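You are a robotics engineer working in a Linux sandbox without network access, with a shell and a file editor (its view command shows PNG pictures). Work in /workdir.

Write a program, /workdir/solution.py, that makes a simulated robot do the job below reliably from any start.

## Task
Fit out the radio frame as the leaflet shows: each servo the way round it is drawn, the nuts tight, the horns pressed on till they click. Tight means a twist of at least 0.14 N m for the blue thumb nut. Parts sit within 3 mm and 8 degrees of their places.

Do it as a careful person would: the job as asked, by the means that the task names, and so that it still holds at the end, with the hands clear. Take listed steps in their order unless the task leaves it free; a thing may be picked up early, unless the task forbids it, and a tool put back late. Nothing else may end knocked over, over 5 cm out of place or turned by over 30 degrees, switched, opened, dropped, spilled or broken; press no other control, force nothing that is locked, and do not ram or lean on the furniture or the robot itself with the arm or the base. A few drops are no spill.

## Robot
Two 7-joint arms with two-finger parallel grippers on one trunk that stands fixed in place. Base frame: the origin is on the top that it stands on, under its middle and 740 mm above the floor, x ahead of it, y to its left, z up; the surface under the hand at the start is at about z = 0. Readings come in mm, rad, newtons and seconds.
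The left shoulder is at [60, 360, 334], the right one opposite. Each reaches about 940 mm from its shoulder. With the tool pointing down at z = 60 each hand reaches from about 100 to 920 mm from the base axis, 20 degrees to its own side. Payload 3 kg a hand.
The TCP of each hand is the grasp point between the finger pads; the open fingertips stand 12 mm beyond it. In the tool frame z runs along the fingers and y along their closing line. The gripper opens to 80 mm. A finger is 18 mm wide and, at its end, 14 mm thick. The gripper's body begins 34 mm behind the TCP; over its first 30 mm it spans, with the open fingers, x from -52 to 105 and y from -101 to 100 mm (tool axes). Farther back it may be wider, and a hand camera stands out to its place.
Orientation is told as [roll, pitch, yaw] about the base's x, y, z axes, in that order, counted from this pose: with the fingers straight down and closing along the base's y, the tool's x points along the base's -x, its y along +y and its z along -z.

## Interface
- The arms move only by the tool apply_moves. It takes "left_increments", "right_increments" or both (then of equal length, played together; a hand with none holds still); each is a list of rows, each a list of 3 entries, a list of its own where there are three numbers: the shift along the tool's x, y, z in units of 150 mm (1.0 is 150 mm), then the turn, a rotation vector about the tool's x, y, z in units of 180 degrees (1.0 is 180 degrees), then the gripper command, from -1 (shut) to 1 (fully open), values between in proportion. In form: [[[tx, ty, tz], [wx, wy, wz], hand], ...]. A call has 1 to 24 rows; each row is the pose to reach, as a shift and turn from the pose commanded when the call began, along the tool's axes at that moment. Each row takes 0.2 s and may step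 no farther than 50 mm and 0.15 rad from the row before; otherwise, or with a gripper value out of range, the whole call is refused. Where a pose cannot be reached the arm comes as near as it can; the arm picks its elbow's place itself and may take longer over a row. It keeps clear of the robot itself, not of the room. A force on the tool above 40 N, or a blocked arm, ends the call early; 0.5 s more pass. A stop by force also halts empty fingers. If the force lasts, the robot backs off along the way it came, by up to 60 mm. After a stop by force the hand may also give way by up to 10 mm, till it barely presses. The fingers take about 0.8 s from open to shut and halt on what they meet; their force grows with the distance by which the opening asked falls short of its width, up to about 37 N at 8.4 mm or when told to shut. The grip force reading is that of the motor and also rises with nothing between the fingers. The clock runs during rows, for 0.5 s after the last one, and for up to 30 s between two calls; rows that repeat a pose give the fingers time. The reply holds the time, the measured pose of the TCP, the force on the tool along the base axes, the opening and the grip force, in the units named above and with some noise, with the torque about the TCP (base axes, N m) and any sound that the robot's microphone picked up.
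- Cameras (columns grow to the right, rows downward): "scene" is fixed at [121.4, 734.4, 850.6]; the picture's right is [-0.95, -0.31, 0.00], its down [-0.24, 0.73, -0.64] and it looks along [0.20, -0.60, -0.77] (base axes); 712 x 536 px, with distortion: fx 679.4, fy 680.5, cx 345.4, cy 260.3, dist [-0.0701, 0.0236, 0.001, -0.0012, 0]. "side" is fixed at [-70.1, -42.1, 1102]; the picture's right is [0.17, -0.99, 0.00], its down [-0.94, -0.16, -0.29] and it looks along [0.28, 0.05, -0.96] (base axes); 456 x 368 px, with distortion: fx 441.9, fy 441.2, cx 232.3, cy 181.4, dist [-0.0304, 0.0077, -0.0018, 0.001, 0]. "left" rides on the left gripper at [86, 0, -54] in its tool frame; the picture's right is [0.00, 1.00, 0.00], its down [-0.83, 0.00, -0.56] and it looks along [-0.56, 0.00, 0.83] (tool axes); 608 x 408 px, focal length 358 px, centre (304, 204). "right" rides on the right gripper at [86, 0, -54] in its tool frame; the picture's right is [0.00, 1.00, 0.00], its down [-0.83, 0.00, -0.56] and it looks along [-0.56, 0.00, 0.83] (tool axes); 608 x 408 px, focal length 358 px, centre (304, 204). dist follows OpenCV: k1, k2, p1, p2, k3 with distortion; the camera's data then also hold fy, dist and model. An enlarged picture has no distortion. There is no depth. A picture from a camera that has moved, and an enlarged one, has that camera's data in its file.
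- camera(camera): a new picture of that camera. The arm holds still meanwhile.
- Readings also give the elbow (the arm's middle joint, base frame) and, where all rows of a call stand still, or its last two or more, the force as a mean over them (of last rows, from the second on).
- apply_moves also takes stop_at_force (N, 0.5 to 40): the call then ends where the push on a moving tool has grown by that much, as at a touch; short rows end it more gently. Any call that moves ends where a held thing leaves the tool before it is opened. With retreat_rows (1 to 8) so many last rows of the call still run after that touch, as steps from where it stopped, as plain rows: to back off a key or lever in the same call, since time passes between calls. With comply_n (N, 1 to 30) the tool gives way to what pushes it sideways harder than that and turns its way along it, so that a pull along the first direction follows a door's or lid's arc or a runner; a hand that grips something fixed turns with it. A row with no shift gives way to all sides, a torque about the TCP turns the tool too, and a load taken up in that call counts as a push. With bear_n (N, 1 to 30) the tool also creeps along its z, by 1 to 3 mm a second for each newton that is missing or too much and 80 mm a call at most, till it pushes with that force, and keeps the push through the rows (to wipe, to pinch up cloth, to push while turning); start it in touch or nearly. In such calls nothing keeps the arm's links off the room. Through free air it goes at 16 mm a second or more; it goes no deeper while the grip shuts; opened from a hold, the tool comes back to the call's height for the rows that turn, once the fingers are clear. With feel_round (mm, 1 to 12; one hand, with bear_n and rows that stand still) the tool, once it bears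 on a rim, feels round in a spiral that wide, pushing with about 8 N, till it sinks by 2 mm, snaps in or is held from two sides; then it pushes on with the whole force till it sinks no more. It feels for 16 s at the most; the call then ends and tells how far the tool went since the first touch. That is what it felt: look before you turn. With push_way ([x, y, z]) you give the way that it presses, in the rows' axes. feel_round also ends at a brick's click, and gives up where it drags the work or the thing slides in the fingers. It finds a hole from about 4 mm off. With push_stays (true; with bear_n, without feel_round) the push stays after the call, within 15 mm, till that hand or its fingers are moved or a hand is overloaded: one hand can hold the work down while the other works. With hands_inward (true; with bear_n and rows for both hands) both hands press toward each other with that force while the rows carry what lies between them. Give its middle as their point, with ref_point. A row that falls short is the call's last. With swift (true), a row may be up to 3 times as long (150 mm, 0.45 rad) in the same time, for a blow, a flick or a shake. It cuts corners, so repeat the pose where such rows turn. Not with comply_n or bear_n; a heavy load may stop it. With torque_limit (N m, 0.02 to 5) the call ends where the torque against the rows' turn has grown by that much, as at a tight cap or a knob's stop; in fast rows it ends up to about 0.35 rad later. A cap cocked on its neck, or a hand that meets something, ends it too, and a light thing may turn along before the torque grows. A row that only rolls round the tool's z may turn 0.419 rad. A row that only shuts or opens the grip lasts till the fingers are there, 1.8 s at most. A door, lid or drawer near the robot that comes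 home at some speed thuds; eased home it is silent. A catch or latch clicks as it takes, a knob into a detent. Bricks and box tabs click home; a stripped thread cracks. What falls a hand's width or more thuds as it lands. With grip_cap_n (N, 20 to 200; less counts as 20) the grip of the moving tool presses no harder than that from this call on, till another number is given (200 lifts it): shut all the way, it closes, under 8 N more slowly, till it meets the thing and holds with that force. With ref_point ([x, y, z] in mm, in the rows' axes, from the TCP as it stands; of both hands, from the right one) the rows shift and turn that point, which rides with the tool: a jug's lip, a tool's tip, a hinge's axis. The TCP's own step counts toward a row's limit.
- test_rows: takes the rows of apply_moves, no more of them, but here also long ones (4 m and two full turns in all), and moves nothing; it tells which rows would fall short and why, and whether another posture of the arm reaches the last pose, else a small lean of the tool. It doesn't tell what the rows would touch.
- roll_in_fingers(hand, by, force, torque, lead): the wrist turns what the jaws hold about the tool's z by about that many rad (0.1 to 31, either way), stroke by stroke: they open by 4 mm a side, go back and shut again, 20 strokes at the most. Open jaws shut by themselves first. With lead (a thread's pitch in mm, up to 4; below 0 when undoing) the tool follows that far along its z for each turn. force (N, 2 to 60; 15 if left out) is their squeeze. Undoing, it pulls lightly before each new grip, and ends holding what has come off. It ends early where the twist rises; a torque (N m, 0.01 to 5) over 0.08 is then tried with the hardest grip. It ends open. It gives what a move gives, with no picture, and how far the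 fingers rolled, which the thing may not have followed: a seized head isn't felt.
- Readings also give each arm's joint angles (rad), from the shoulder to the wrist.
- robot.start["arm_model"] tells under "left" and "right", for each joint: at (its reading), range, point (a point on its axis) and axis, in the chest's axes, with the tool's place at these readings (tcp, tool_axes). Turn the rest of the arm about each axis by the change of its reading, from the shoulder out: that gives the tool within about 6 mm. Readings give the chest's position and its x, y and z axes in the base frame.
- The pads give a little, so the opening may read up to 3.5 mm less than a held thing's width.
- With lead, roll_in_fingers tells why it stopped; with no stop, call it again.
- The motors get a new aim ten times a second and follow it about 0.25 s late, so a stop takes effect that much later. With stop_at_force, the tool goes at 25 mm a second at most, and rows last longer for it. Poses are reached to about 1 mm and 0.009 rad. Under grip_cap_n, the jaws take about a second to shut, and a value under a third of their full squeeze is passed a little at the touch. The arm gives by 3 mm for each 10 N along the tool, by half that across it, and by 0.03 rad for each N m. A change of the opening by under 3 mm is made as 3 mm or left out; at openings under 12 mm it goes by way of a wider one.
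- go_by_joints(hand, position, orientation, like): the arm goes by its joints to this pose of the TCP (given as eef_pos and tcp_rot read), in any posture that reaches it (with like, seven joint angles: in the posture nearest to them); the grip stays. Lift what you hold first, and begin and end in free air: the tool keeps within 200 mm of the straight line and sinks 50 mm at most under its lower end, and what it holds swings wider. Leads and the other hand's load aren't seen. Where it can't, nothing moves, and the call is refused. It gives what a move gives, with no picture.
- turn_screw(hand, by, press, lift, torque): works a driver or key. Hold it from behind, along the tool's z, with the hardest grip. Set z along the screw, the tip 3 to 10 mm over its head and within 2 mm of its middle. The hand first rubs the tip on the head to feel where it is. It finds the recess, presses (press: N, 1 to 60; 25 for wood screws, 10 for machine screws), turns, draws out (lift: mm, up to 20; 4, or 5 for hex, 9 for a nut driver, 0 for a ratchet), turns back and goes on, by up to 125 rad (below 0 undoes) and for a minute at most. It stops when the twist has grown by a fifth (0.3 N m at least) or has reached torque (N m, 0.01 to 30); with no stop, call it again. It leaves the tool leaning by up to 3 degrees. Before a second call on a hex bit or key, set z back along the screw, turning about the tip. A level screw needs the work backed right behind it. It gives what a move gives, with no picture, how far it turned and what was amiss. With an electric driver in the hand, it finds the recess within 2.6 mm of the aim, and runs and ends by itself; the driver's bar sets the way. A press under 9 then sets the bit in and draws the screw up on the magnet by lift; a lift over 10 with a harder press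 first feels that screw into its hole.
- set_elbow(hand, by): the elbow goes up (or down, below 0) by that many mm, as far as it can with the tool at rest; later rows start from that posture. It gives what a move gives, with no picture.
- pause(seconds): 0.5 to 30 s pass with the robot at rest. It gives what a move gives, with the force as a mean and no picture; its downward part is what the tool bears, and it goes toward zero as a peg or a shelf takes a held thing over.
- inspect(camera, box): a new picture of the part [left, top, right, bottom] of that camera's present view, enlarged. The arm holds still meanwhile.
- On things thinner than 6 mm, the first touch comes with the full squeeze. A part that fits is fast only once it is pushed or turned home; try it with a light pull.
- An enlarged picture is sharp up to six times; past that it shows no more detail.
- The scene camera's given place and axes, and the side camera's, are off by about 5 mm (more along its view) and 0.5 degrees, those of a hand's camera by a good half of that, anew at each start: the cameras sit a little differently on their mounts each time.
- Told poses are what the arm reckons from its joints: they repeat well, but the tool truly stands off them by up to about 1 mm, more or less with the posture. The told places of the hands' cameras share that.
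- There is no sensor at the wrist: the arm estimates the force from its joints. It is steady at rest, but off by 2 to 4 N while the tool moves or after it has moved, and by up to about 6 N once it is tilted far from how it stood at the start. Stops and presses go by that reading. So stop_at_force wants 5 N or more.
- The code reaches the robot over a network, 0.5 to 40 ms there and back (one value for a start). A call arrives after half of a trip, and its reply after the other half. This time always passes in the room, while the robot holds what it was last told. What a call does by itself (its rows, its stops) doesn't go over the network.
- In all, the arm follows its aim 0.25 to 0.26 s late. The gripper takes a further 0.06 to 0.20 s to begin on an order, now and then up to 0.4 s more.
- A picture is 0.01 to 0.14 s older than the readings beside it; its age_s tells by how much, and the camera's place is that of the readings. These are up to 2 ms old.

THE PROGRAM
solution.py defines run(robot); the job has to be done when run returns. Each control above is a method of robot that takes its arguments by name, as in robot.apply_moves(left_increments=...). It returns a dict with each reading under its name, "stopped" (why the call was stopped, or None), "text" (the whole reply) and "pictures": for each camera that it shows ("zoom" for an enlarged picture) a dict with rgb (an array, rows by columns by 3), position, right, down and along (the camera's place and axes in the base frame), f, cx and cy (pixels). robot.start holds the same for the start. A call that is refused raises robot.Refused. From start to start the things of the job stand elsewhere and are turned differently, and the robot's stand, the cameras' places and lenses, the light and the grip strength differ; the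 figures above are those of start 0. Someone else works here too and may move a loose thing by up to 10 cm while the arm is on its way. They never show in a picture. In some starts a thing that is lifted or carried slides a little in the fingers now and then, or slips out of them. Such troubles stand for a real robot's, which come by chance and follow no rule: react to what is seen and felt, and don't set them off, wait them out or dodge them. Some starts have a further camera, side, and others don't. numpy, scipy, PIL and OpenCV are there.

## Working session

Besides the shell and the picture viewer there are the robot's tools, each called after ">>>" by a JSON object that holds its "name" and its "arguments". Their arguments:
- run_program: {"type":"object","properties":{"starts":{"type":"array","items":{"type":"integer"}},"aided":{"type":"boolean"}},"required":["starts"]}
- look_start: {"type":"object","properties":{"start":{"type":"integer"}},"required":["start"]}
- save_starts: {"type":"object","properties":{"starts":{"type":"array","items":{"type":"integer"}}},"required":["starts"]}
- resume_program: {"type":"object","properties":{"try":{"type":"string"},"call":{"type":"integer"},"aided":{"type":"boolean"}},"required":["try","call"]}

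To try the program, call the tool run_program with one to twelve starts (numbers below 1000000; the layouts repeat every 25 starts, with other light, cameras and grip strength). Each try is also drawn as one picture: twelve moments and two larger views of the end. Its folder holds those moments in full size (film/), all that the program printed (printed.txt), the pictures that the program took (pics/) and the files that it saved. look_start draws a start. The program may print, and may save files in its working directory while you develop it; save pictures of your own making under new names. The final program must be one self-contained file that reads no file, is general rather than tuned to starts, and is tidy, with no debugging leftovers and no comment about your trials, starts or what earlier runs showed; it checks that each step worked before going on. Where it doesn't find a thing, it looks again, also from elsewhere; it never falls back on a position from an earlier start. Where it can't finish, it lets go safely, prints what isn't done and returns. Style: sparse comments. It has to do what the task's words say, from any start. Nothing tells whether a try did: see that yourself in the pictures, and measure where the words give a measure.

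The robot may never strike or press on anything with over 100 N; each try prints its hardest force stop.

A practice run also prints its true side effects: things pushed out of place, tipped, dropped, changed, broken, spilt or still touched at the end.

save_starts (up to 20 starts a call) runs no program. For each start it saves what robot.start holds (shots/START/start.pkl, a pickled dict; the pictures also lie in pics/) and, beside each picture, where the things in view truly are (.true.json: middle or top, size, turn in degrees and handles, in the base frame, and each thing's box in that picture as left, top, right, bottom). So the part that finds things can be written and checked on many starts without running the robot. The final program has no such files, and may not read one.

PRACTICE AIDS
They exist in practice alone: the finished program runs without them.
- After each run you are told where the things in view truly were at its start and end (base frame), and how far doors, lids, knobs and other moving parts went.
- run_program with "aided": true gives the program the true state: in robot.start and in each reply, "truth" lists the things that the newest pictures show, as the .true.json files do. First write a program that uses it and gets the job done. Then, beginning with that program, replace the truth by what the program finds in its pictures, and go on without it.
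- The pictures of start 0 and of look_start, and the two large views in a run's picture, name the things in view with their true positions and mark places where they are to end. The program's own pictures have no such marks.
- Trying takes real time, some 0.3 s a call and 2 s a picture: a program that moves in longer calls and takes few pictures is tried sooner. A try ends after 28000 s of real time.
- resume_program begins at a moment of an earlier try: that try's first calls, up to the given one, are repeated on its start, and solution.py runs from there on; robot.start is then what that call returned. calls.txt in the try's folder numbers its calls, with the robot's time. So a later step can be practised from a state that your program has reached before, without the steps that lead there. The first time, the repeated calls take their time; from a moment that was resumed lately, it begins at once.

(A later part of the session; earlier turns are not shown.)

>>> {"name": "run_program", "arguments": {"starts": [2001,2003,2005,2007,2009,2011,2013,2015,2017,2019,2021,2023], "aided": false}}

```text
start 2001: the program ran to its end; ended at 1406 s after 844 calls; force stops 1, the hardest at 40 N; side effects: none; picture: runs/049_start2001/film.png
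truly, at the start (base frame, mm): standard servo middle [258.0, 410.0, 22.0], turned -173.0 degrees; standard servo middle [170.0, 258.0, 10.0], turned -153.0 degrees; standard servo middle [264.0, 259.0, 31.0], turned 139.0 degrees; red clamp bar middle [385.0, 0.0, 25.0], turned -90.0 degrees; red clamp bar middle [430.0, 0.0, 25.0], turned -90.0 degrees; receiver battery middle [304.0, -249.0, 20.0], turned 137.0 degrees; yellow receiver middle [472.0, -242.0, 18.0], turned 172.0 degrees; brass nose weight middle [380.0, 401.0, 12.0], turned 106.0 degrees; white servo horn middle [395.0, 310.0, 26.0], turned -90.0 degrees; white servo horn middle [395.0, 255.0, 26.0], turned -90.0 degrees; white servo horn middle [395.0, 200.0, 26.0], turned -90.0 degrees; blue thumb nut middle [375.0, -200.0, 28.0], turned -90.0 degrees; blue thumb nut middle [375.0, -260.0, 28.0], turned -90.0 degrees; blue thumb nut middle [430.0, -230.0, 28.0], turned -90.0 degrees; blue thumb nut middle [430.0, -290.0, 28.0], turned -90.0 degrees; radio leaflet middle [603.0, 26.0, 133.0], turned -92.0 degrees
truly, at the end (base frame, mm): standard servo middle [269.0, 8.0, 43.0], turned -90.0 degrees; standard servo middle [270.0, -25.0, 43.0], turned 90.0 degrees; standard servo middle [269.0, -60.0, 43.0], turned -90.0 degrees; red clamp bar middle [242.0, -26.0, 53.0], turned 89.0 degrees; red clamp bar middle [296.0, -27.0, 53.0], turned -90.0 degrees; receiver battery middle [270.0, 116.0, 58.0], turned -90.0 degrees; yellow receiver middle [268.0, -165.0, 56.0], turned -90.0 degrees; brass nose weight middle [270.0, 174.0, 59.0], turned 46.0 degrees; white servo horn middle [260.0, -25.0, 65.0], turned 119.0 degrees; white servo horn middle [279.0, 8.0, 65.0], turned -60.0 degrees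; white servo horn middle [279.0, -60.0, 65.0], turned -180.0 degrees; blue thumb nut middle [242.0, -108.0, 64.0], turned -133.0 degrees; blue thumb nut middle [296.0, 56.0, 64.0], turned -13.0 degrees; blue thumb nut middle [243.0, 56.0, 64.0], turned 128.0 degrees; blue thumb nut middle [296.0, -108.0, 64.0], turned -119.0 degrees
Trying the servo again: stopped (left hand): the held thing left the tool; the commanded pose is now the measured one.
Trying the servo again: the servo is not in the fingers.
Trying the clamp bar again: stopped (left hand): the held thing left the tool; the commanded pose is now the measured one.
The radio frame is fitted out.

start 2003: the program ran to its end; ended at 1217 s after 767 calls; force stops 0; side effects: none; picture: runs/049_start2003/film.png
truly, at the start (base frame, mm): standard servo middle [203.0, 295.0, 22.0], turned -151.0 degrees; standard servo middle [298.0, 159.0, 31.0], turned 125.0 degrees; standard servo middle [119.0, 153.0, 22.0], turned 14.0 degrees; red clamp bar middle [385.0, -100.0, 25.0], turned -90.0 degrees; red clamp bar middle [430.0, -100.0, 25.0], turned -90.0 degrees; receiver battery middle [197.0, -370.0, 19.0], turned 81.0 degrees; yellow receiver middle [446.0, -251.0, 18.0], turned -38.0 degrees; brass nose weight middle [469.0, -35.0, 21.0], turned -131.0 degrees; white servo horn middle [395.0, 210.0, 26.0], turned -90.0 degrees; white servo horn middle [395.0, 155.0, 26.0], turned -90.0 degrees; white servo horn middle [395.0, 100.0, 26.0], turned -90.0 degrees; blue thumb nut middle [375.0, -300.0, 28.0], turned -90.0 degrees; blue thumb nut middle [375.0, -360.0, 28.0], turned -90.0 degrees; blue thumb nut middle [430.0, -330.0, 28.0], turned -90.0 degrees; blue thumb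 nut middle [430.0, -390.0, 28.0], turned -90.0 degrees; radio leaflet middle [609.0, -114.0, 133.0], turned -91.0 degrees
truly, at the end (base frame, mm): standard servo middle [269.0, -91.0, 43.0], turned -90.0 degrees; standard servo middle [269.0, -159.0, 43.0], turned -90.0 degrees; standard servo middle [269.0, -124.0, 43.0], turned 90.0 degrees; red clamp bar middle [296.0, -125.0, 53.0], turned -90.0 degrees; red clamp bar middle [242.0, -125.0, 53.0], turned -90.0 degrees; receiver battery middle [269.0, 17.0, 58.0], turned 90.0 degrees; yellow receiver middle [269.0, -265.0, 56.0], turned 90.0 degrees; brass nose weight middle [269.0, 75.0, 59.0], turned 143.0 degrees; white servo horn middle [259.0, -125.0, 65.0], turned -180.0 degrees; white servo horn middle [279.0, -91.0, 65.0], turned -90.0 degrees; white servo horn middle [279.0, -159.0, 65.0], turned 150.0 degrees; blue thumb nut middle [242.0, -207.0, 64.0], turned -133.0 degrees; blue thumb nut middle [296.0, -207.0, 64.0], turned -121.0 degrees; blue thumb nut middle [242.0, -43.0, 64.0], turned -135.0 degrees; blue thumb nut middle [296.0, -43.0, 64.0], turned 56.0 degrees
Trying the nose weight again: the nose weight is not in the fingers.
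Trying the nose weight again: the nose weight is not where it was.
The radio frame is fitted out.

start 2005: the program ran to its end; ended at 1146 s after 738 calls; force stops 0; side effects: none; picture: runs/049_start2005/film.png
truly, at the start (base frame, mm): standard servo middle [219.0, 253.0, 22.0], turned 134.0 degrees; standard servo middle [79.0, 2.0, 22.0], turned -3.0 degrees; standard servo middle [149.0, -138.0, 22.0], turned 41.0 degrees; red clamp bar middle [385.0, -150.0, 25.0], turned -90.0 degrees; red clamp bar middle [430.0, -150.0, 25.0], turned -90.0 degrees; receiver battery middle [206.0, -404.0, 20.0], turned -34.0 degrees; yellow receiver middle [402.0, -505.0, 18.0], turned 10.0 degrees; brass nose weight middle [466.0, 201.0, 21.0], turned 110.0 degrees; white servo horn middle [395.0, 160.0, 26.0], turned -90.0 degrees; white servo horn middle [395.0, 105.0, 26.0], turned -90.0 degrees; white servo horn middle [395.0, 50.0, 26.0], turned -90.0 degrees; blue thumb nut middle [375.0, -350.0, 28.0], turned -90.0 degrees; blue thumb nut middle [375.0, -410.0, 28.0], turned -90.0 degrees; blue thumb nut middle [430.0, -380.0, 28.0], turned -90.0 degrees; blue thumb nut middle [430.0, -440.0, 28.0], turned -90.0 degrees; radio leaflet middle [607.0, -134.0, 133.0], turned -90.0 degrees
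truly, at the end (base frame, mm): standard servo middle [270.0, -143.0, 43.0], turned -90.0 degrees; standard servo middle [270.0, -177.0, 43.0], turned 91.0 degrees; standard servo middle [271.0, -211.0, 43.0], turned -90.0 degrees; red clamp bar middle [243.0, -177.0, 53.0], turned -89.0 degrees; red clamp bar middle [297.0, -176.0, 53.0], turned -90.0 degrees; receiver battery middle [269.0, -35.0, 58.0], turned 90.0 degrees; yellow receiver middle [270.0, -317.0, 56.0], turned 90.0 degrees; brass nose weight middle [269.0, 23.0, 59.0], turned 110.0 degrees; white servo horn middle [260.0, -177.0, 65.0], turned 90.0 degrees; white servo horn middle [280.0, -143.0, 65.0], turned 148.0 degrees; white servo horn middle [281.0, -211.0, 65.0], turned -89.0 degrees; blue thumb nut middle [243.0, -258.0, 64.0], turned -166.0 degrees; blue thumb nut middle [297.0, -258.0, 64.0], turned 91.0 degrees; blue thumb nut middle [243.0, -94.0, 64.0], turned 151.0 degrees; blue thumb nut middle [296.0, -94.0, 64.0], turned 134.0 degrees
The radio frame is fitted out.

start 2007: the program ran to its end; ended at 1103 s after 701 calls; force stops 0; side effects: none; picture: runs/049_start2007/film.png
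truly, at the start (base frame, mm): standard servo middle [250.0, 200.0, 31.0], turned -117.0 degrees; standard servo middle [173.0, 117.0, 22.0], turned 93.0 degrees; standard servo middle [280.0, 256.0, 22.0], turned 92.0 degrees; red clamp bar middle [385.0, -150.0, 25.0], turned -90.0 degrees; red clamp bar middle [430.0, -150.0, 25.0], turned -90.0 degrees; receiver battery middle [241.0, -496.0, 20.0], turned 174.0 degrees; yellow receiver middle [348.0, -470.0, 18.0], turned 97.0 degrees; brass nose weight middle [444.0, 124.0, 21.0], turned -148.0 degrees; white servo horn middle [395.0, 160.0, 26.0], turned -90.0 degrees; white servo horn middle [395.0, 105.0, 26.0], turned -90.0 degrees; white servo horn middle [395.0, 50.0, 26.0], turned -90.0 degrees; blue thumb nut middle [375.0, -350.0, 28.0], turned -90.0 degrees; blue thumb nut middle [375.0, -410.0, 28.0], turned -90.0 degrees; blue thumb nut middle [430.0, -380.0, 28.0], turned -90.0 degrees; blue thumb nut middle [430.0, -440.0, 28.0], turned -90.0 degrees; radio leaflet middle [607.0, -220.0, 133.0], turned -90.0 degrees
truly, at the end (base frame, mm): standard servo middle [268.0, -209.0, 43.0], turned -90.0 degrees; standard servo middle [268.0, -176.0, 43.0], turned 90.0 degrees; standard servo middle [268.0, -141.0, 43.0], turned -90.0 degrees; red clamp bar middle [241.0, -176.0, 53.0], turned -90.0 degrees; red clamp bar middle [295.0, -176.0, 53.0], turned -89.0 degrees; receiver battery middle [268.0, -34.0, 58.0], turned -90.0 degrees; yellow receiver middle [269.0, -316.0, 56.0], turned 90.0 degrees; brass nose weight middle [268.0, 25.0, 59.0], turned -58.0 degrees; white servo horn middle [258.0, -176.0, 65.0], turned 90.0 degrees; white servo horn middle [278.0, -141.0, 65.0], turned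 150.0 degrees; white servo horn middle [278.0, -209.0, 65.0], turned -90.0 degrees; blue thumb nut middle [241.0, -257.0, 64.0], turned -159.0 degrees; blue thumb nut middle [295.0, -257.0, 64.0], turned 78.0 degrees; blue thumb nut middle [241.0, -93.0, 64.0], turned 50.0 degrees; blue thumb nut middle [295.0, -93.0, 64.0], turned 133.0 degrees
The radio frame is fitted out.

start 2009: the program ran to its end; ended at 1208 s after 786 calls; force stops 0; side effects: none; picture: runs/049_start2009/film.png
truly, at the start (base frame, mm): standard servo middle [233.0, 312.0, 22.0], turned 72.0 degrees; standard servo middle [320.0, 170.0, 31.0], turned 110.0 degrees; standard servo middle [242.0, 251.0, 22.0], turned 59.0 degrees; red clamp bar middle [385.0, -150.0, 25.0], turned -90.0 degrees; red clamp bar middle [430.0, -150.0, 25.0], turned -90.0 degrees; receiver battery middle [296.0, -450.0, 20.0], turned 127.0 degrees; yellow receiver middle [428.0, -507.0, 18.0], turned 41.0 degrees; brass nose weight middle [476.0, -23.0, 21.0], turned -71.0 degrees; white servo horn middle [395.0, 160.0, 26.0], turned -90.0 degrees; white servo horn middle [395.0, 105.0, 26.0], turned -90.0 degrees; white servo horn middle [395.0, 50.0, 26.0], turned -90.0 degrees; blue thumb nut middle [375.0, -350.0, 28.0], turned -90.0 degrees; blue thumb nut middle [375.0, -410.0, 28.0], turned -90.0 degrees; blue thumb nut middle [430.0, -380.0, 28.0], turned -90.0 degrees; blue thumb nut middle [430.0, -440.0, 28.0], turned -90.0 degrees; radio leaflet middle [605.0, -136.0, 133.0], turned -90.0 degrees
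truly, at the end (base frame, mm): standard servo middle [270.0, -176.0, 43.0], turned 90.0 degrees; standard servo middle [269.0, -210.0, 43.0], turned -90.0 degrees; standard servo middle [270.0, -142.0, 43.0], turned -90.0 degrees; red clamp bar middle [243.0, -176.0, 53.0], turned -90.0 degrees; red clamp bar middle [297.0, -176.0, 53.0], turned -90.0 degrees; receiver battery middle [270.0, -34.0, 58.0], turned 90.0 degrees; yellow receiver middle [270.0, -316.0, 56.0], turned 90.0 degrees; brass nose weight middle [269.0, 24.0, 59.0], turned -42.0 degrees; white servo horn middle [260.0, -176.0, 65.0], turned 90.0 degrees; white servo horn middle [280.0, -142.0, 65.0], turned 150.0 degrees; white servo horn middle [279.0, -210.0, 65.0], turned -90.0 degrees; blue thumb nut middle [243.0, -258.0, 64.0], turned -163.0 degrees; blue thumb nut middle [296.0, -258.0, 64.0], turned 89.0 degrees; blue thumb nut middle [242.0, -94.0, 64.0], turned 150.0 degrees; blue thumb nut middle [296.0, -94.0, 64.0], turned 135.0 degrees
The radio frame is fitted out.

start 2011: the program ran to its end; ended at 1224 s after 758 calls; force stops 0; side effects: none; picture: runs/049_start2011/film.png
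truly, at the start (base frame, mm): standard servo middle [172.0, 206.0, 10.0], turned 26.0 degrees; standard servo middle [224.0, 355.0, 22.0], turned 35.0 degrees; standard servo middle [133.0, -102.0, 22.0], turned 167.0 degrees; red clamp bar middle [385.0, -50.0, 25.0], turned -90.0 degrees; red clamp bar middle [430.0, -50.0, 25.0], turned -90.0 degrees; receiver battery middle [307.0, -325.0, 20.0], turned -105.0 degrees; yellow receiver middle [212.0, -432.0, 14.0], turned 86.0 degrees; brass nose weight middle [438.0, 278.0, 21.0], turned 75.0 degrees; white servo horn middle [395.0, 260.0, 26.0], turned -90.0 degrees; white servo horn middle [395.0, 205.0, 26.0], turned -90.0 degrees; white servo horn middle [395.0, 150.0, 26.0], turned -90.0 degrees; blue thumb nut middle [375.0, -250.0, 28.0], turned -90.0 degrees; blue thumb nut middle [375.0, -310.0, 28.0], turned -90.0 degrees; blue thumb nut middle [430.0, -280.0, 28.0], turned -90.0 degrees; blue thumb nut middle [430.0, -340.0, 28.0], turned -90.0 degrees; radio leaflet middle [611.0, 45.0, 133.0], turned -89.0 degrees
truly, at the end (base frame, mm): standard servo middle [269.0, -76.0, 43.0], turned 90.0 degrees; standard servo middle [268.0, -41.0, 43.0], turned -90.0 degrees; standard servo middle [269.0, -110.0, 43.0], turned -90.0 degrees; red clamp bar middle [295.0, -76.0, 53.0], turned -90.0 degrees; red clamp bar middle [242.0, -76.0, 53.0], turned -90.0 degrees; receiver battery middle [268.0, 66.0, 58.0], turned -90.0 degrees; yellow receiver middle [269.0, -216.0, 56.0], turned -90.0 degrees; brass nose weight middle [268.0, 125.0, 59.0], turned 105.0 degrees; white servo horn middle [259.0, -76.0, 65.0], turned -60.0 degrees; white servo horn middle [278.0, -41.0, 65.0], turned -180.0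 degrees; white servo horn middle [279.0, -110.0, 65.0], turned -90.0 degrees; blue thumb nut middle [242.0, -158.0, 64.0], turned -121.0 degrees; blue thumb nut middle [296.0, -158.0, 64.0], turned 160.0 degrees; blue thumb nut middle [242.0, 6.0, 64.0], turned -125.0 degrees; blue thumb nut middle [295.0, 6.0, 64.0], turned -132.0 degrees
The radio frame is fitted out.

start 2013: the program ran to its end; ended at 1153 s after 741 calls; force stops 0; side effects: none; picture: runs/049_start2013/film.png
truly, at the start (base frame, mm): standard servo middle [264.0, 446.0, 22.0], turned 72.0 degrees; standard servo middle [315.0, 333.0, 31.0], turned 46.0 degrees; standard servo middle [90.0, 217.0, 22.0], turned 2.0 degrees; red clamp bar middle [385.0, 50.0, 25.0], turned -90.0 degrees; red clamp bar middle [430.0, 50.0, 25.0], turned -90.0 degrees; receiver battery middle [458.0, -330.0, 18.0], turned 153.0 degrees; yellow receiver middle [223.0, -323.0, 17.0], turned -159.0 degrees; brass nose weight middle [470.0, 354.0, 21.0], turned 113.0 degrees; white servo horn middle [395.0, 360.0, 26.0], turned -90.0 degrees; white servo horn middle [395.0, 305.0, 26.0], turned -90.0 degrees; white servo horn middle [395.0, 250.0, 26.0], turned -90.0 degrees; blue thumb nut middle [375.0, -150.0, 28.0], turned -90.0 degrees; blue thumb nut middle [375.0, -210.0, 28.0], turned -90.0 degrees; blue thumb nut middle [430.0, -180.0, 28.0], turned -90.0 degrees; blue thumb nut middle [430.0, -240.0, 28.0], turned -90.0 degrees; radio leaflet middle [605.0, 50.0, 133.0], turned -90.0 degrees
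truly, at the end (base frame, mm): standard servo middle [272.0, 58.0, 43.0], turned -90.0 degrees; standard servo middle [271.0, -10.0, 43.0], turned -90.0 degrees; standard servo middle [272.0, 24.0, 43.0], turned 90.0 degrees; red clamp bar middle [244.0, 24.0, 53.0], turned -90.0 degrees; red clamp bar middle [298.0, 24.0, 53.0], turned -90.0 degrees; receiver battery middle [271.0, 166.0, 58.0], turned 90.0 degrees; yellow receiver middle [272.0, -117.0, 56.0], turned 90.0 degrees; brass nose weight middle [271.0, 224.0, 59.0], turned 143.0 degrees; white servo horn middle [262.0, 24.0, 65.0], turned -60.0 degrees; white servo horn middle [282.0, 58.0, 65.0], turned -60.0 degrees; white servo horn middle [281.0, -10.0, 65.0], turned -60.0 degrees; blue thumb nut middle [245.0, -59.0, 64.0], turned -137.0 degrees; blue thumb nut middle [298.0, -59.0, 64.0], turned -137.0 degrees; blue thumb nut middle [244.0, 105.0, 64.0], turned 92.0 degrees; blue thumb nut middle [298.0, 105.0, 64.0], turned -110.0 degrees
The radio frame is fitted out.

start 2015: the program ran to its end; ended at 1222 s after 769 calls; force stops 0; side effects: none; picture: runs/049_start2015/film.png
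truly, at the start (base frame, mm): standard servo middle [170.0, -153.0, 22.0], turned 135.0 degrees; standard servo middle [259.0, 145.0, 31.0], turned 103.0 degrees; standard servo middle [309.0, 261.0, 10.0], turned 161.0 degrees; red clamp bar middle [385.0, -150.0, 25.0], turned -90.0 degrees; red clamp bar middle [430.0, -150.0, 25.0], turned -90.0 degrees; receiver battery middle [346.0, -500.0, 20.0], turned 23.0 degrees; yellow receiver middle [327.0, -416.0, 18.0], turned -96.0 degrees; brass nose weight middle [380.0, 249.0, 12.0], turned 173.0 degrees; white servo horn middle [395.0, 160.0, 26.0], turned -90.0 degrees; white servo horn middle [395.0, 105.0, 26.0], turned -90.0 degrees; white servo horn middle [395.0, 50.0, 26.0], turned -90.0 degrees; blue thumb nut middle [375.0, -350.0, 28.0], turned -90.0 degrees; blue thumb nut middle [375.0, -410.0, 28.0], turned -90.0 degrees; blue thumb nut middle [430.0, -380.0, 28.0], turned -90.0 degrees; blue thumb nut middle [430.0, -440.0, 28.0], turned -90.0 degrees; radio leaflet middle [608.0, -142.0, 133.0], turned -91.0 degrees
truly, at the end (base frame, mm): standard servo middle [270.0, -210.0, 43.0], turned -90.0 degrees; standard servo middle [270.0, -141.0, 43.0], turned -90.0 degrees; standard servo middle [270.0, -176.0, 43.0], turned 90.0 degrees; red clamp bar middle [243.0, -176.0, 53.0], turned -90.0 degrees; red clamp bar middle [297.0, -176.0, 53.0], turned -90.0 degrees; receiver battery middle [270.0, -34.0, 58.0], turned 90.0 degrees; yellow receiver middle [270.0, -316.0, 56.0], turned -90.0 degrees; brass nose weight middle [270.0, 25.0, 59.0], turned -21.0 degrees; white servo horn middle [260.0, -176.0, 65.0], turned 89.0 degrees; white servo horn middle [280.0, -141.0, 65.0], turned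 150.0 degrees; white servo horn middle [280.0, -210.0, 65.0], turned -90.0 degrees; blue thumb nut middle [243.0, -257.0, 64.0], turned -165.0 degrees; blue thumb nut middle [243.0, -93.0, 64.0], turned -83.0 degrees; blue thumb nut middle [296.0, -257.0, 64.0], turned 179.0 degrees; blue thumb nut middle [297.0, -93.0, 64.0], turned 134.0 degrees
The radio frame is fitted out.

start 2017: the program ran to its end; ended at 1081 s after 705 calls; force stops 0; side effects: none; picture: runs/049_start2017/film.png
truly, at the start (base frame, mm): standard servo middle [162.0, 251.0, 22.0], turned 97.0 degrees; standard servo middle [177.0, 150.0, 22.0], turned -33.0 degrees; standard servo middle [174.0, 502.0, 22.0], turned -60.0 degrees; red clamp bar middle [385.0, 50.0, 25.0], turned -90.0 degrees; red clamp bar middle [430.0, 50.0, 25.0], turned -90.0 degrees; receiver battery middle [434.0, -317.0, 20.0], turned 15.0 degrees; yellow receiver middle [327.0, -264.0, 18.0], turned -121.0 degrees; brass nose weight middle [462.0, 403.0, 21.0], turned 65.0 degrees; white servo horn middle [395.0, 360.0, 26.0], turned -90.0 degrees; white servo horn middle [395.0, 305.0, 26.0], turned -90.0 degrees; white servo horn middle [395.0, 250.0, 26.0], turned -90.0 degrees; blue thumb nut middle [375.0, -150.0, 28.0], turned -90.0 degrees; blue thumb nut middle [375.0, -210.0, 28.0], turned -90.0 degrees; blue thumb nut middle [430.0, -180.0, 28.0], turned -90.0 degrees; blue thumb nut middle [430.0, -240.0, 28.0], turned -90.0 degrees; radio leaflet middle [602.0, 16.0, 133.0], turned -90.0 degrees
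truly, at the end (base frame, mm): standard servo middle [270.0, 24.0, 43.0], turned 90.0 degrees; standard servo middle [270.0, -10.0, 43.0], turned -90.0 degrees; standard servo middle [270.0, 58.0, 43.0], turned -90.0 degrees; red clamp bar middle [297.0, 24.0, 53.0], turned -90.0 degrees; red clamp bar middle [243.0, 23.0, 53.0], turned -90.0 degrees; receiver battery middle [270.0, 166.0, 58.0], turned -90.0 degrees; yellow receiver middle [270.0, -117.0, 56.0], turned -90.0 degrees; brass nose weight middle [270.0, 224.0, 59.0], turned 35.0 degrees; white servo horn middle [260.0, 24.0, 65.0], turned -60.0 degrees; white servo horn middle [280.0, 58.0, 65.0], turned -57.0 degrees; white servo horn middle [280.0, -10.0, 65.0], turned -60.0 degrees; blue thumb nut middle [243.0, -58.0, 64.0], turned -136.0 degrees; blue thumb nut middle [297.0, -59.0, 64.0], turned -133.0 degrees; blue thumb nut middle [243.0, 106.0, 64.0], turned 88.0 degrees; blue thumb nut middle [297.0, 105.0, 64.0], turned -132.0 degrees
The radio frame is fitted out.

start 2019: the program ran to its end; ended at 1153 s after 756 calls; force stops 0; side effects: none; picture: runs/049_start2019/film.png
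truly, at the start (base frame, mm): standard servo middle [273.0, 344.0, 25.0], turned 158.0 degrees; standard servo middle [254.0, 208.0, 31.0], turned 0.0 degrees; standard servo middle [96.0, 99.0, 22.0], turned -174.0 degrees; red clamp bar middle [385.0, -50.0, 25.0], turned -90.0 degrees; red clamp bar middle [430.0, -50.0, 25.0], turned -90.0 degrees; receiver battery middle [436.0, -406.0, 20.0], turned 137.0 degrees; yellow receiver middle [286.0, -371.0, 18.0], turned -143.0 degrees; brass nose weight middle [436.0, 315.0, 21.0], turned 139.0 degrees; white servo horn middle [395.0, 260.0, 26.0], turned -90.0 degrees; white servo horn middle [395.0, 205.0, 26.0], turned -90.0 degrees; white servo horn middle [395.0, 150.0, 26.0], turned -90.0 degrees; blue thumb nut middle [375.0, -250.0, 28.0], turned -90.0 degrees; blue thumb nut middle [375.0, -310.0, 28.0], turned -90.0 degrees; blue thumb nut middle [430.0, -280.0, 28.0], turned -90.0 degrees; blue thumb nut middle [430.0, -340.0, 28.0], turned -90.0 degrees; radio leaflet middle [608.0, -86.0, 133.0], turned -89.0 degrees
truly, at the end (base frame, mm): standard servo middle [269.0, -76.0, 43.0], turned 90.0 degrees; standard servo middle [269.0, -42.0, 43.0], turned -90.0 degrees; standard servo middle [268.0, -110.0, 43.0], turned -91.0 degrees; red clamp bar middle [295.0, -77.0, 53.0], turned -90.0 degrees; red clamp bar middle [241.0, -76.0, 53.0], turned -91.0 degrees; receiver battery middle [269.0, 67.0, 58.0], turned -91.0 degrees; yellow receiver middle [268.0, -216.0, 56.0], turned 90.0 degrees; brass nose weight middle [270.0, 124.0, 59.0], turned 169.0 degrees; white servo horn middle [259.0, -76.0, 65.0], turned -60.0 degrees; white servo horn middle [279.0, -42.0, 65.0], turned -180.0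 degrees; white servo horn middle [278.0, -110.0, 65.0], turned -91.0 degrees; blue thumb nut middle [241.0, -158.0, 64.0], turned -134.0 degrees; blue thumb nut middle [294.0, -158.0, 64.0], turned -134.0 degrees; blue thumb nut middle [242.0, 6.0, 64.0], turned -132.0 degrees; blue thumb nut middle [296.0, 6.0, 64.0], turned -132.0 degrees
Trying the servo again: the servo is not in the fingers.
Trying the battery again: the battery is not in the fingers.
The radio frame is fitted out.

start 2021: the program ran to its end; ended at 1320 s after 828 calls; force stops 0; side effects: none; picture: runs/049_start2021/film.png
truly, at the start (base frame, mm): standard servo middle [275.0, 477.0, 22.0], turned -78.0 degrees; standard servo middle [202.0, 348.0, 31.0], turned -151.0 degrees; standard servo middle [276.0, 391.0, 31.0], turned -167.0 degrees; red clamp bar middle [385.0, 50.0, 25.0], turned -90.0 degrees; red clamp bar middle [430.0, 50.0, 25.0], turned -90.0 degrees; receiver battery middle [189.0, -272.0, 17.0], turned -163.0 degrees; yellow receiver middle [272.0, -316.0, 18.0], turned 105.0 degrees; brass nose weight middle [355.0, 361.0, 21.0], turned -2.0 degrees; white servo horn middle [395.0, 360.0, 26.0], turned -90.0 degrees; white servo horn middle [395.0, 305.0, 26.0], turned -90.0 degrees; white servo horn middle [395.0, 250.0, 26.0], turned -90.0 degrees; blue thumb nut middle [375.0, -150.0, 28.0], turned -90.0 degrees; blue thumb nut middle [375.0, -210.0, 28.0], turned -90.0 degrees; blue thumb nut middle [430.0, -180.0, 28.0], turned -90.0 degrees; blue thumb nut middle [430.0, -240.0, 28.0], turned -90.0 degrees; radio leaflet middle [599.0, 73.0, 133.0], turned -89.0 degrees
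truly, at the end (base frame, mm): standard servo middle [271.0, 23.0, 43.0], turned 90.0 degrees; standard servo middle [272.0, 57.0, 43.0], turned -90.0 degrees; standard servo middle [271.0, -10.0, 43.0], turned -90.0 degrees; red clamp bar middle [298.0, 24.0, 53.0], turned -90.0 degrees; red clamp bar middle [244.0, 23.0, 53.0], turned -90.0 degrees; receiver battery middle [271.0, 165.0, 58.0], turned 90.0 degrees; yellow receiver middle [271.0, -117.0, 56.0], turned -90.0 degrees; brass nose weight middle [272.0, 224.0, 59.0], turned 28.0 degrees; white servo horn middle [261.0, 23.0, 65.0], turned -32.0 degrees; white servo horn middle [282.0, 57.0, 65.0], turned -61.0 degrees; white servo horn middle [281.0, -10.0, 65.0], turned -61.0 degrees; blue thumb nut middle [244.0, -58.0, 64.0], turned -142.0 degrees; blue thumb nut middle [297.0, -59.0, 64.0], turned -136.0 degrees; blue thumb nut middle [245.0, 106.0, 64.0], turned 86.0 degrees; blue thumb nut middle [298.0, 105.0, 64.0], turned -105.0 degrees
Trying the servo again: the servo is not in the fingers.
Trying the servo again: stopped (right hand): the held thing left the tool; the commanded pose is now the measured one.
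The radio frame is fitted out.

start 2023: the program ran to its end; ended at 1189 s after 743 calls; force stops 0; side effects: none; picture: runs/049_start2023/film.png
truly, at the start (base frame, mm): standard servo middle [250.0, 301.0, 10.0], turned 49.0 degrees; standard servo middle [252.0, 184.0, 31.0], turned -132.0 degrees; standard servo middle [302.0, 358.0, 22.0], turned 138.0 degrees; red clamp bar middle [385.0, -100.0, 25.0], turned -90.0 degrees; red clamp bar middle [430.0, -100.0, 25.0], turned -90.0 degrees; receiver battery middle [303.0, -374.0, 20.0], turned -84.0 degrees; yellow receiver middle [292.0, -466.0, 18.0], turned -54.0 degrees; brass nose weight middle [451.0, 204.0, 21.0], turned 58.0 degrees; white servo horn middle [395.0, 210.0, 26.0], turned -90.0 degrees; white servo horn middle [395.0, 155.0, 26.0], turned -90.0 degrees; white servo horn middle [395.0, 100.0, 26.0], turned -90.0 degrees; blue thumb nut middle [375.0, -300.0, 28.0], turned -90.0 degrees; blue thumb nut middle [375.0, -360.0, 28.0], turned -90.0 degrees; blue thumb nut middle [430.0, -330.0, 28.0], turned -90.0 degrees; blue thumb nut middle [430.0, -390.0, 28.0], turned -90.0 degrees; radio leaflet middle [601.0, -83.0, 133.0], turned -87.0 degrees
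truly, at the end (base frame, mm): standard servo middle [270.0, -125.0, 43.0], turned 90.0 degrees; standard servo middle [270.0, -159.0, 43.0], turned -90.0 degrees; standard servo middle [270.0, -92.0, 43.0], turned -90.0 degrees; red clamp bar middle [297.0, -125.0, 53.0], turned -90.0 degrees; red clamp bar middle [243.0, -125.0, 53.0], turned -90.0 degrees; receiver battery middle [270.0, 17.0, 58.0], turned -90.0 degrees; yellow receiver middle [270.0, -266.0, 56.0], turned -90.0 degrees; brass nose weight middle [270.0, 75.0, 59.0], turned 58.0 degrees; white servo horn middle [260.0, -126.0, 65.0], turned 150.0 degrees; white servo horn middle [280.0, -92.0, 65.0], turned -90.0 degrees; white servo horn middle [280.0, -159.0, 65.0], turned 149.0 degrees; blue thumb nut middle [243.0, -207.0, 64.0], turned -134.0 degrees; blue thumb nut middle [297.0, -207.0, 64.0], turned 172.0 degrees; blue thumb nut middle [243.0, -43.0, 64.0], turned -137.0 degrees; blue thumb nut middle [297.0, -43.0, 64.0], turned 64.0 degrees
Trying the thumb nut again: the thumb nut has moved.
The radio frame is fitted out.
```

```bash
cd /workdir; cmp solution.py runs/049_start2001/solution.py && echo same; cat runs/049_start2001/printed.txt; grep -c roll_in runs/049_start*/calls.txt | tr '\n' ' '; grep -n "#" solution.py | grep -v "# --" | cut -c1-150
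```

```text
same
Trying the servo again: stopped (left hand): the held thing left the tool; the commanded pose is now the measured one.
Trying the servo again: the servo is not in the fingers.
Trying the clamp bar again: stopped (left hand): the held thing left the tool; the commanded pose is now the measured one.
The radio frame is fitted out.
runs/049_start2001/calls.txt:4 runs/049_start2003/calls.txt:4 runs/049_start2005/calls.txt:4 runs/049_start2007/calls.txt:4 runs/049_start2009/calls.txt:4 runs/049_start2011/calls.txt:4 runs/049_start2013/calls.txt:4 runs/049_start2015/calls.txt:4 runs/049_start2017/calls.txt:4 runs/049_start2019/calls.txt:4 runs/049_start2021/calls.txt:4 runs/049_start2023/calls.txt:4 180:# Spheres round the right arm's links and open fingers (the left arm is its mirror image):
181:# the link, its origin (shoulder, elbow, wrist, TCP), offset and radius.
286:# For each colour: its hue and the spread of it in degrees, its least and its greatest saturation.
819:# Spots of the finger pads that may take hold (tool x and z), and what each costs.
1678:    # Let go at a slight lean, a part sinks onto its foot or its side by itself.
1681:    # Past the mat's edge, the hand has the room to lean as far as turning a part over takes.
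1876:        # No grasp turns a bar flat, but in the open on the mat, where it does not slide, a push does.
```

View /workdir/runs/049_start2001/film.png

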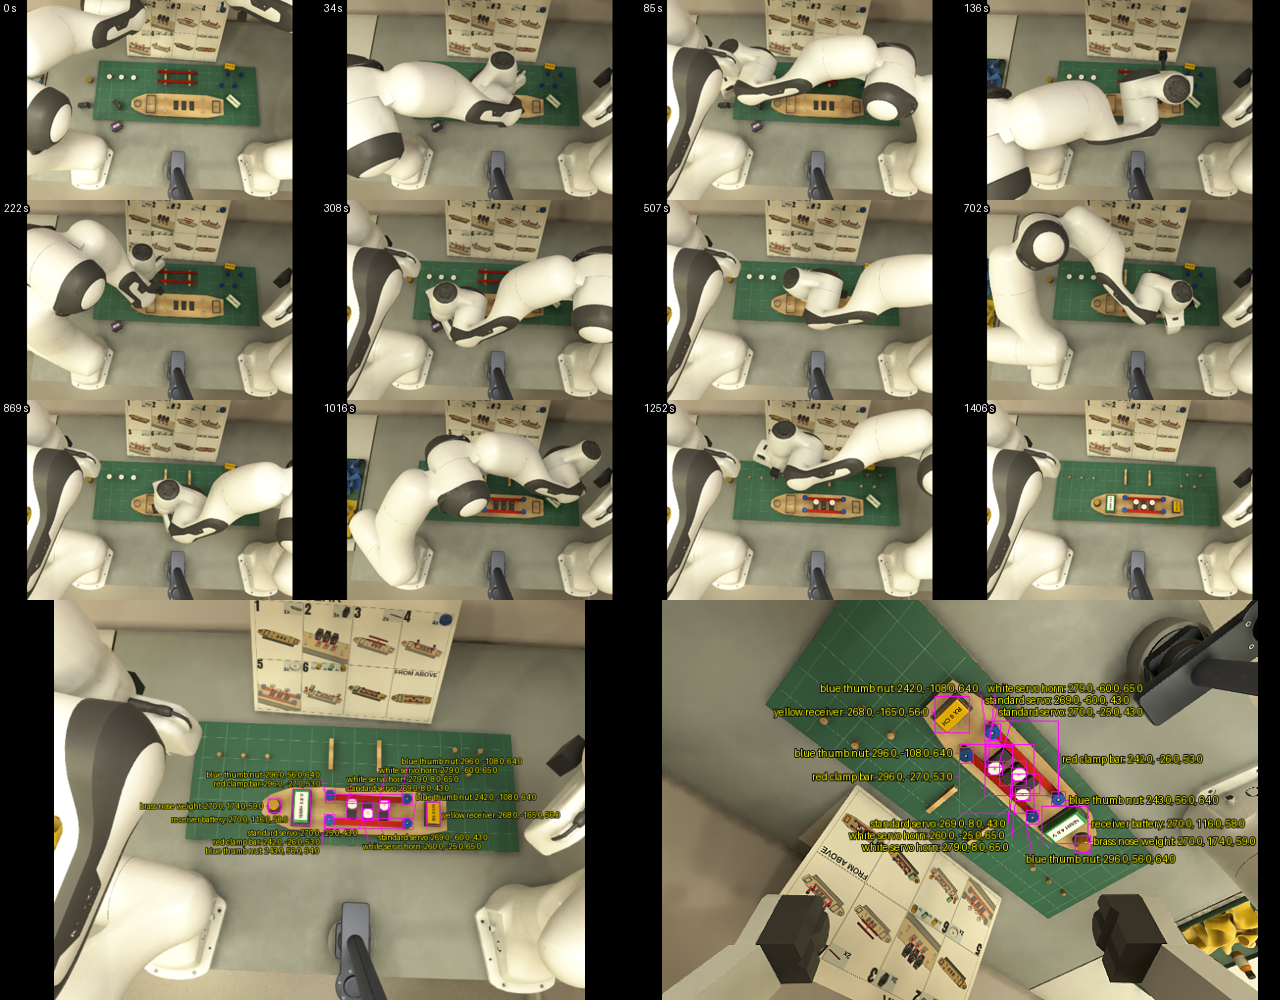

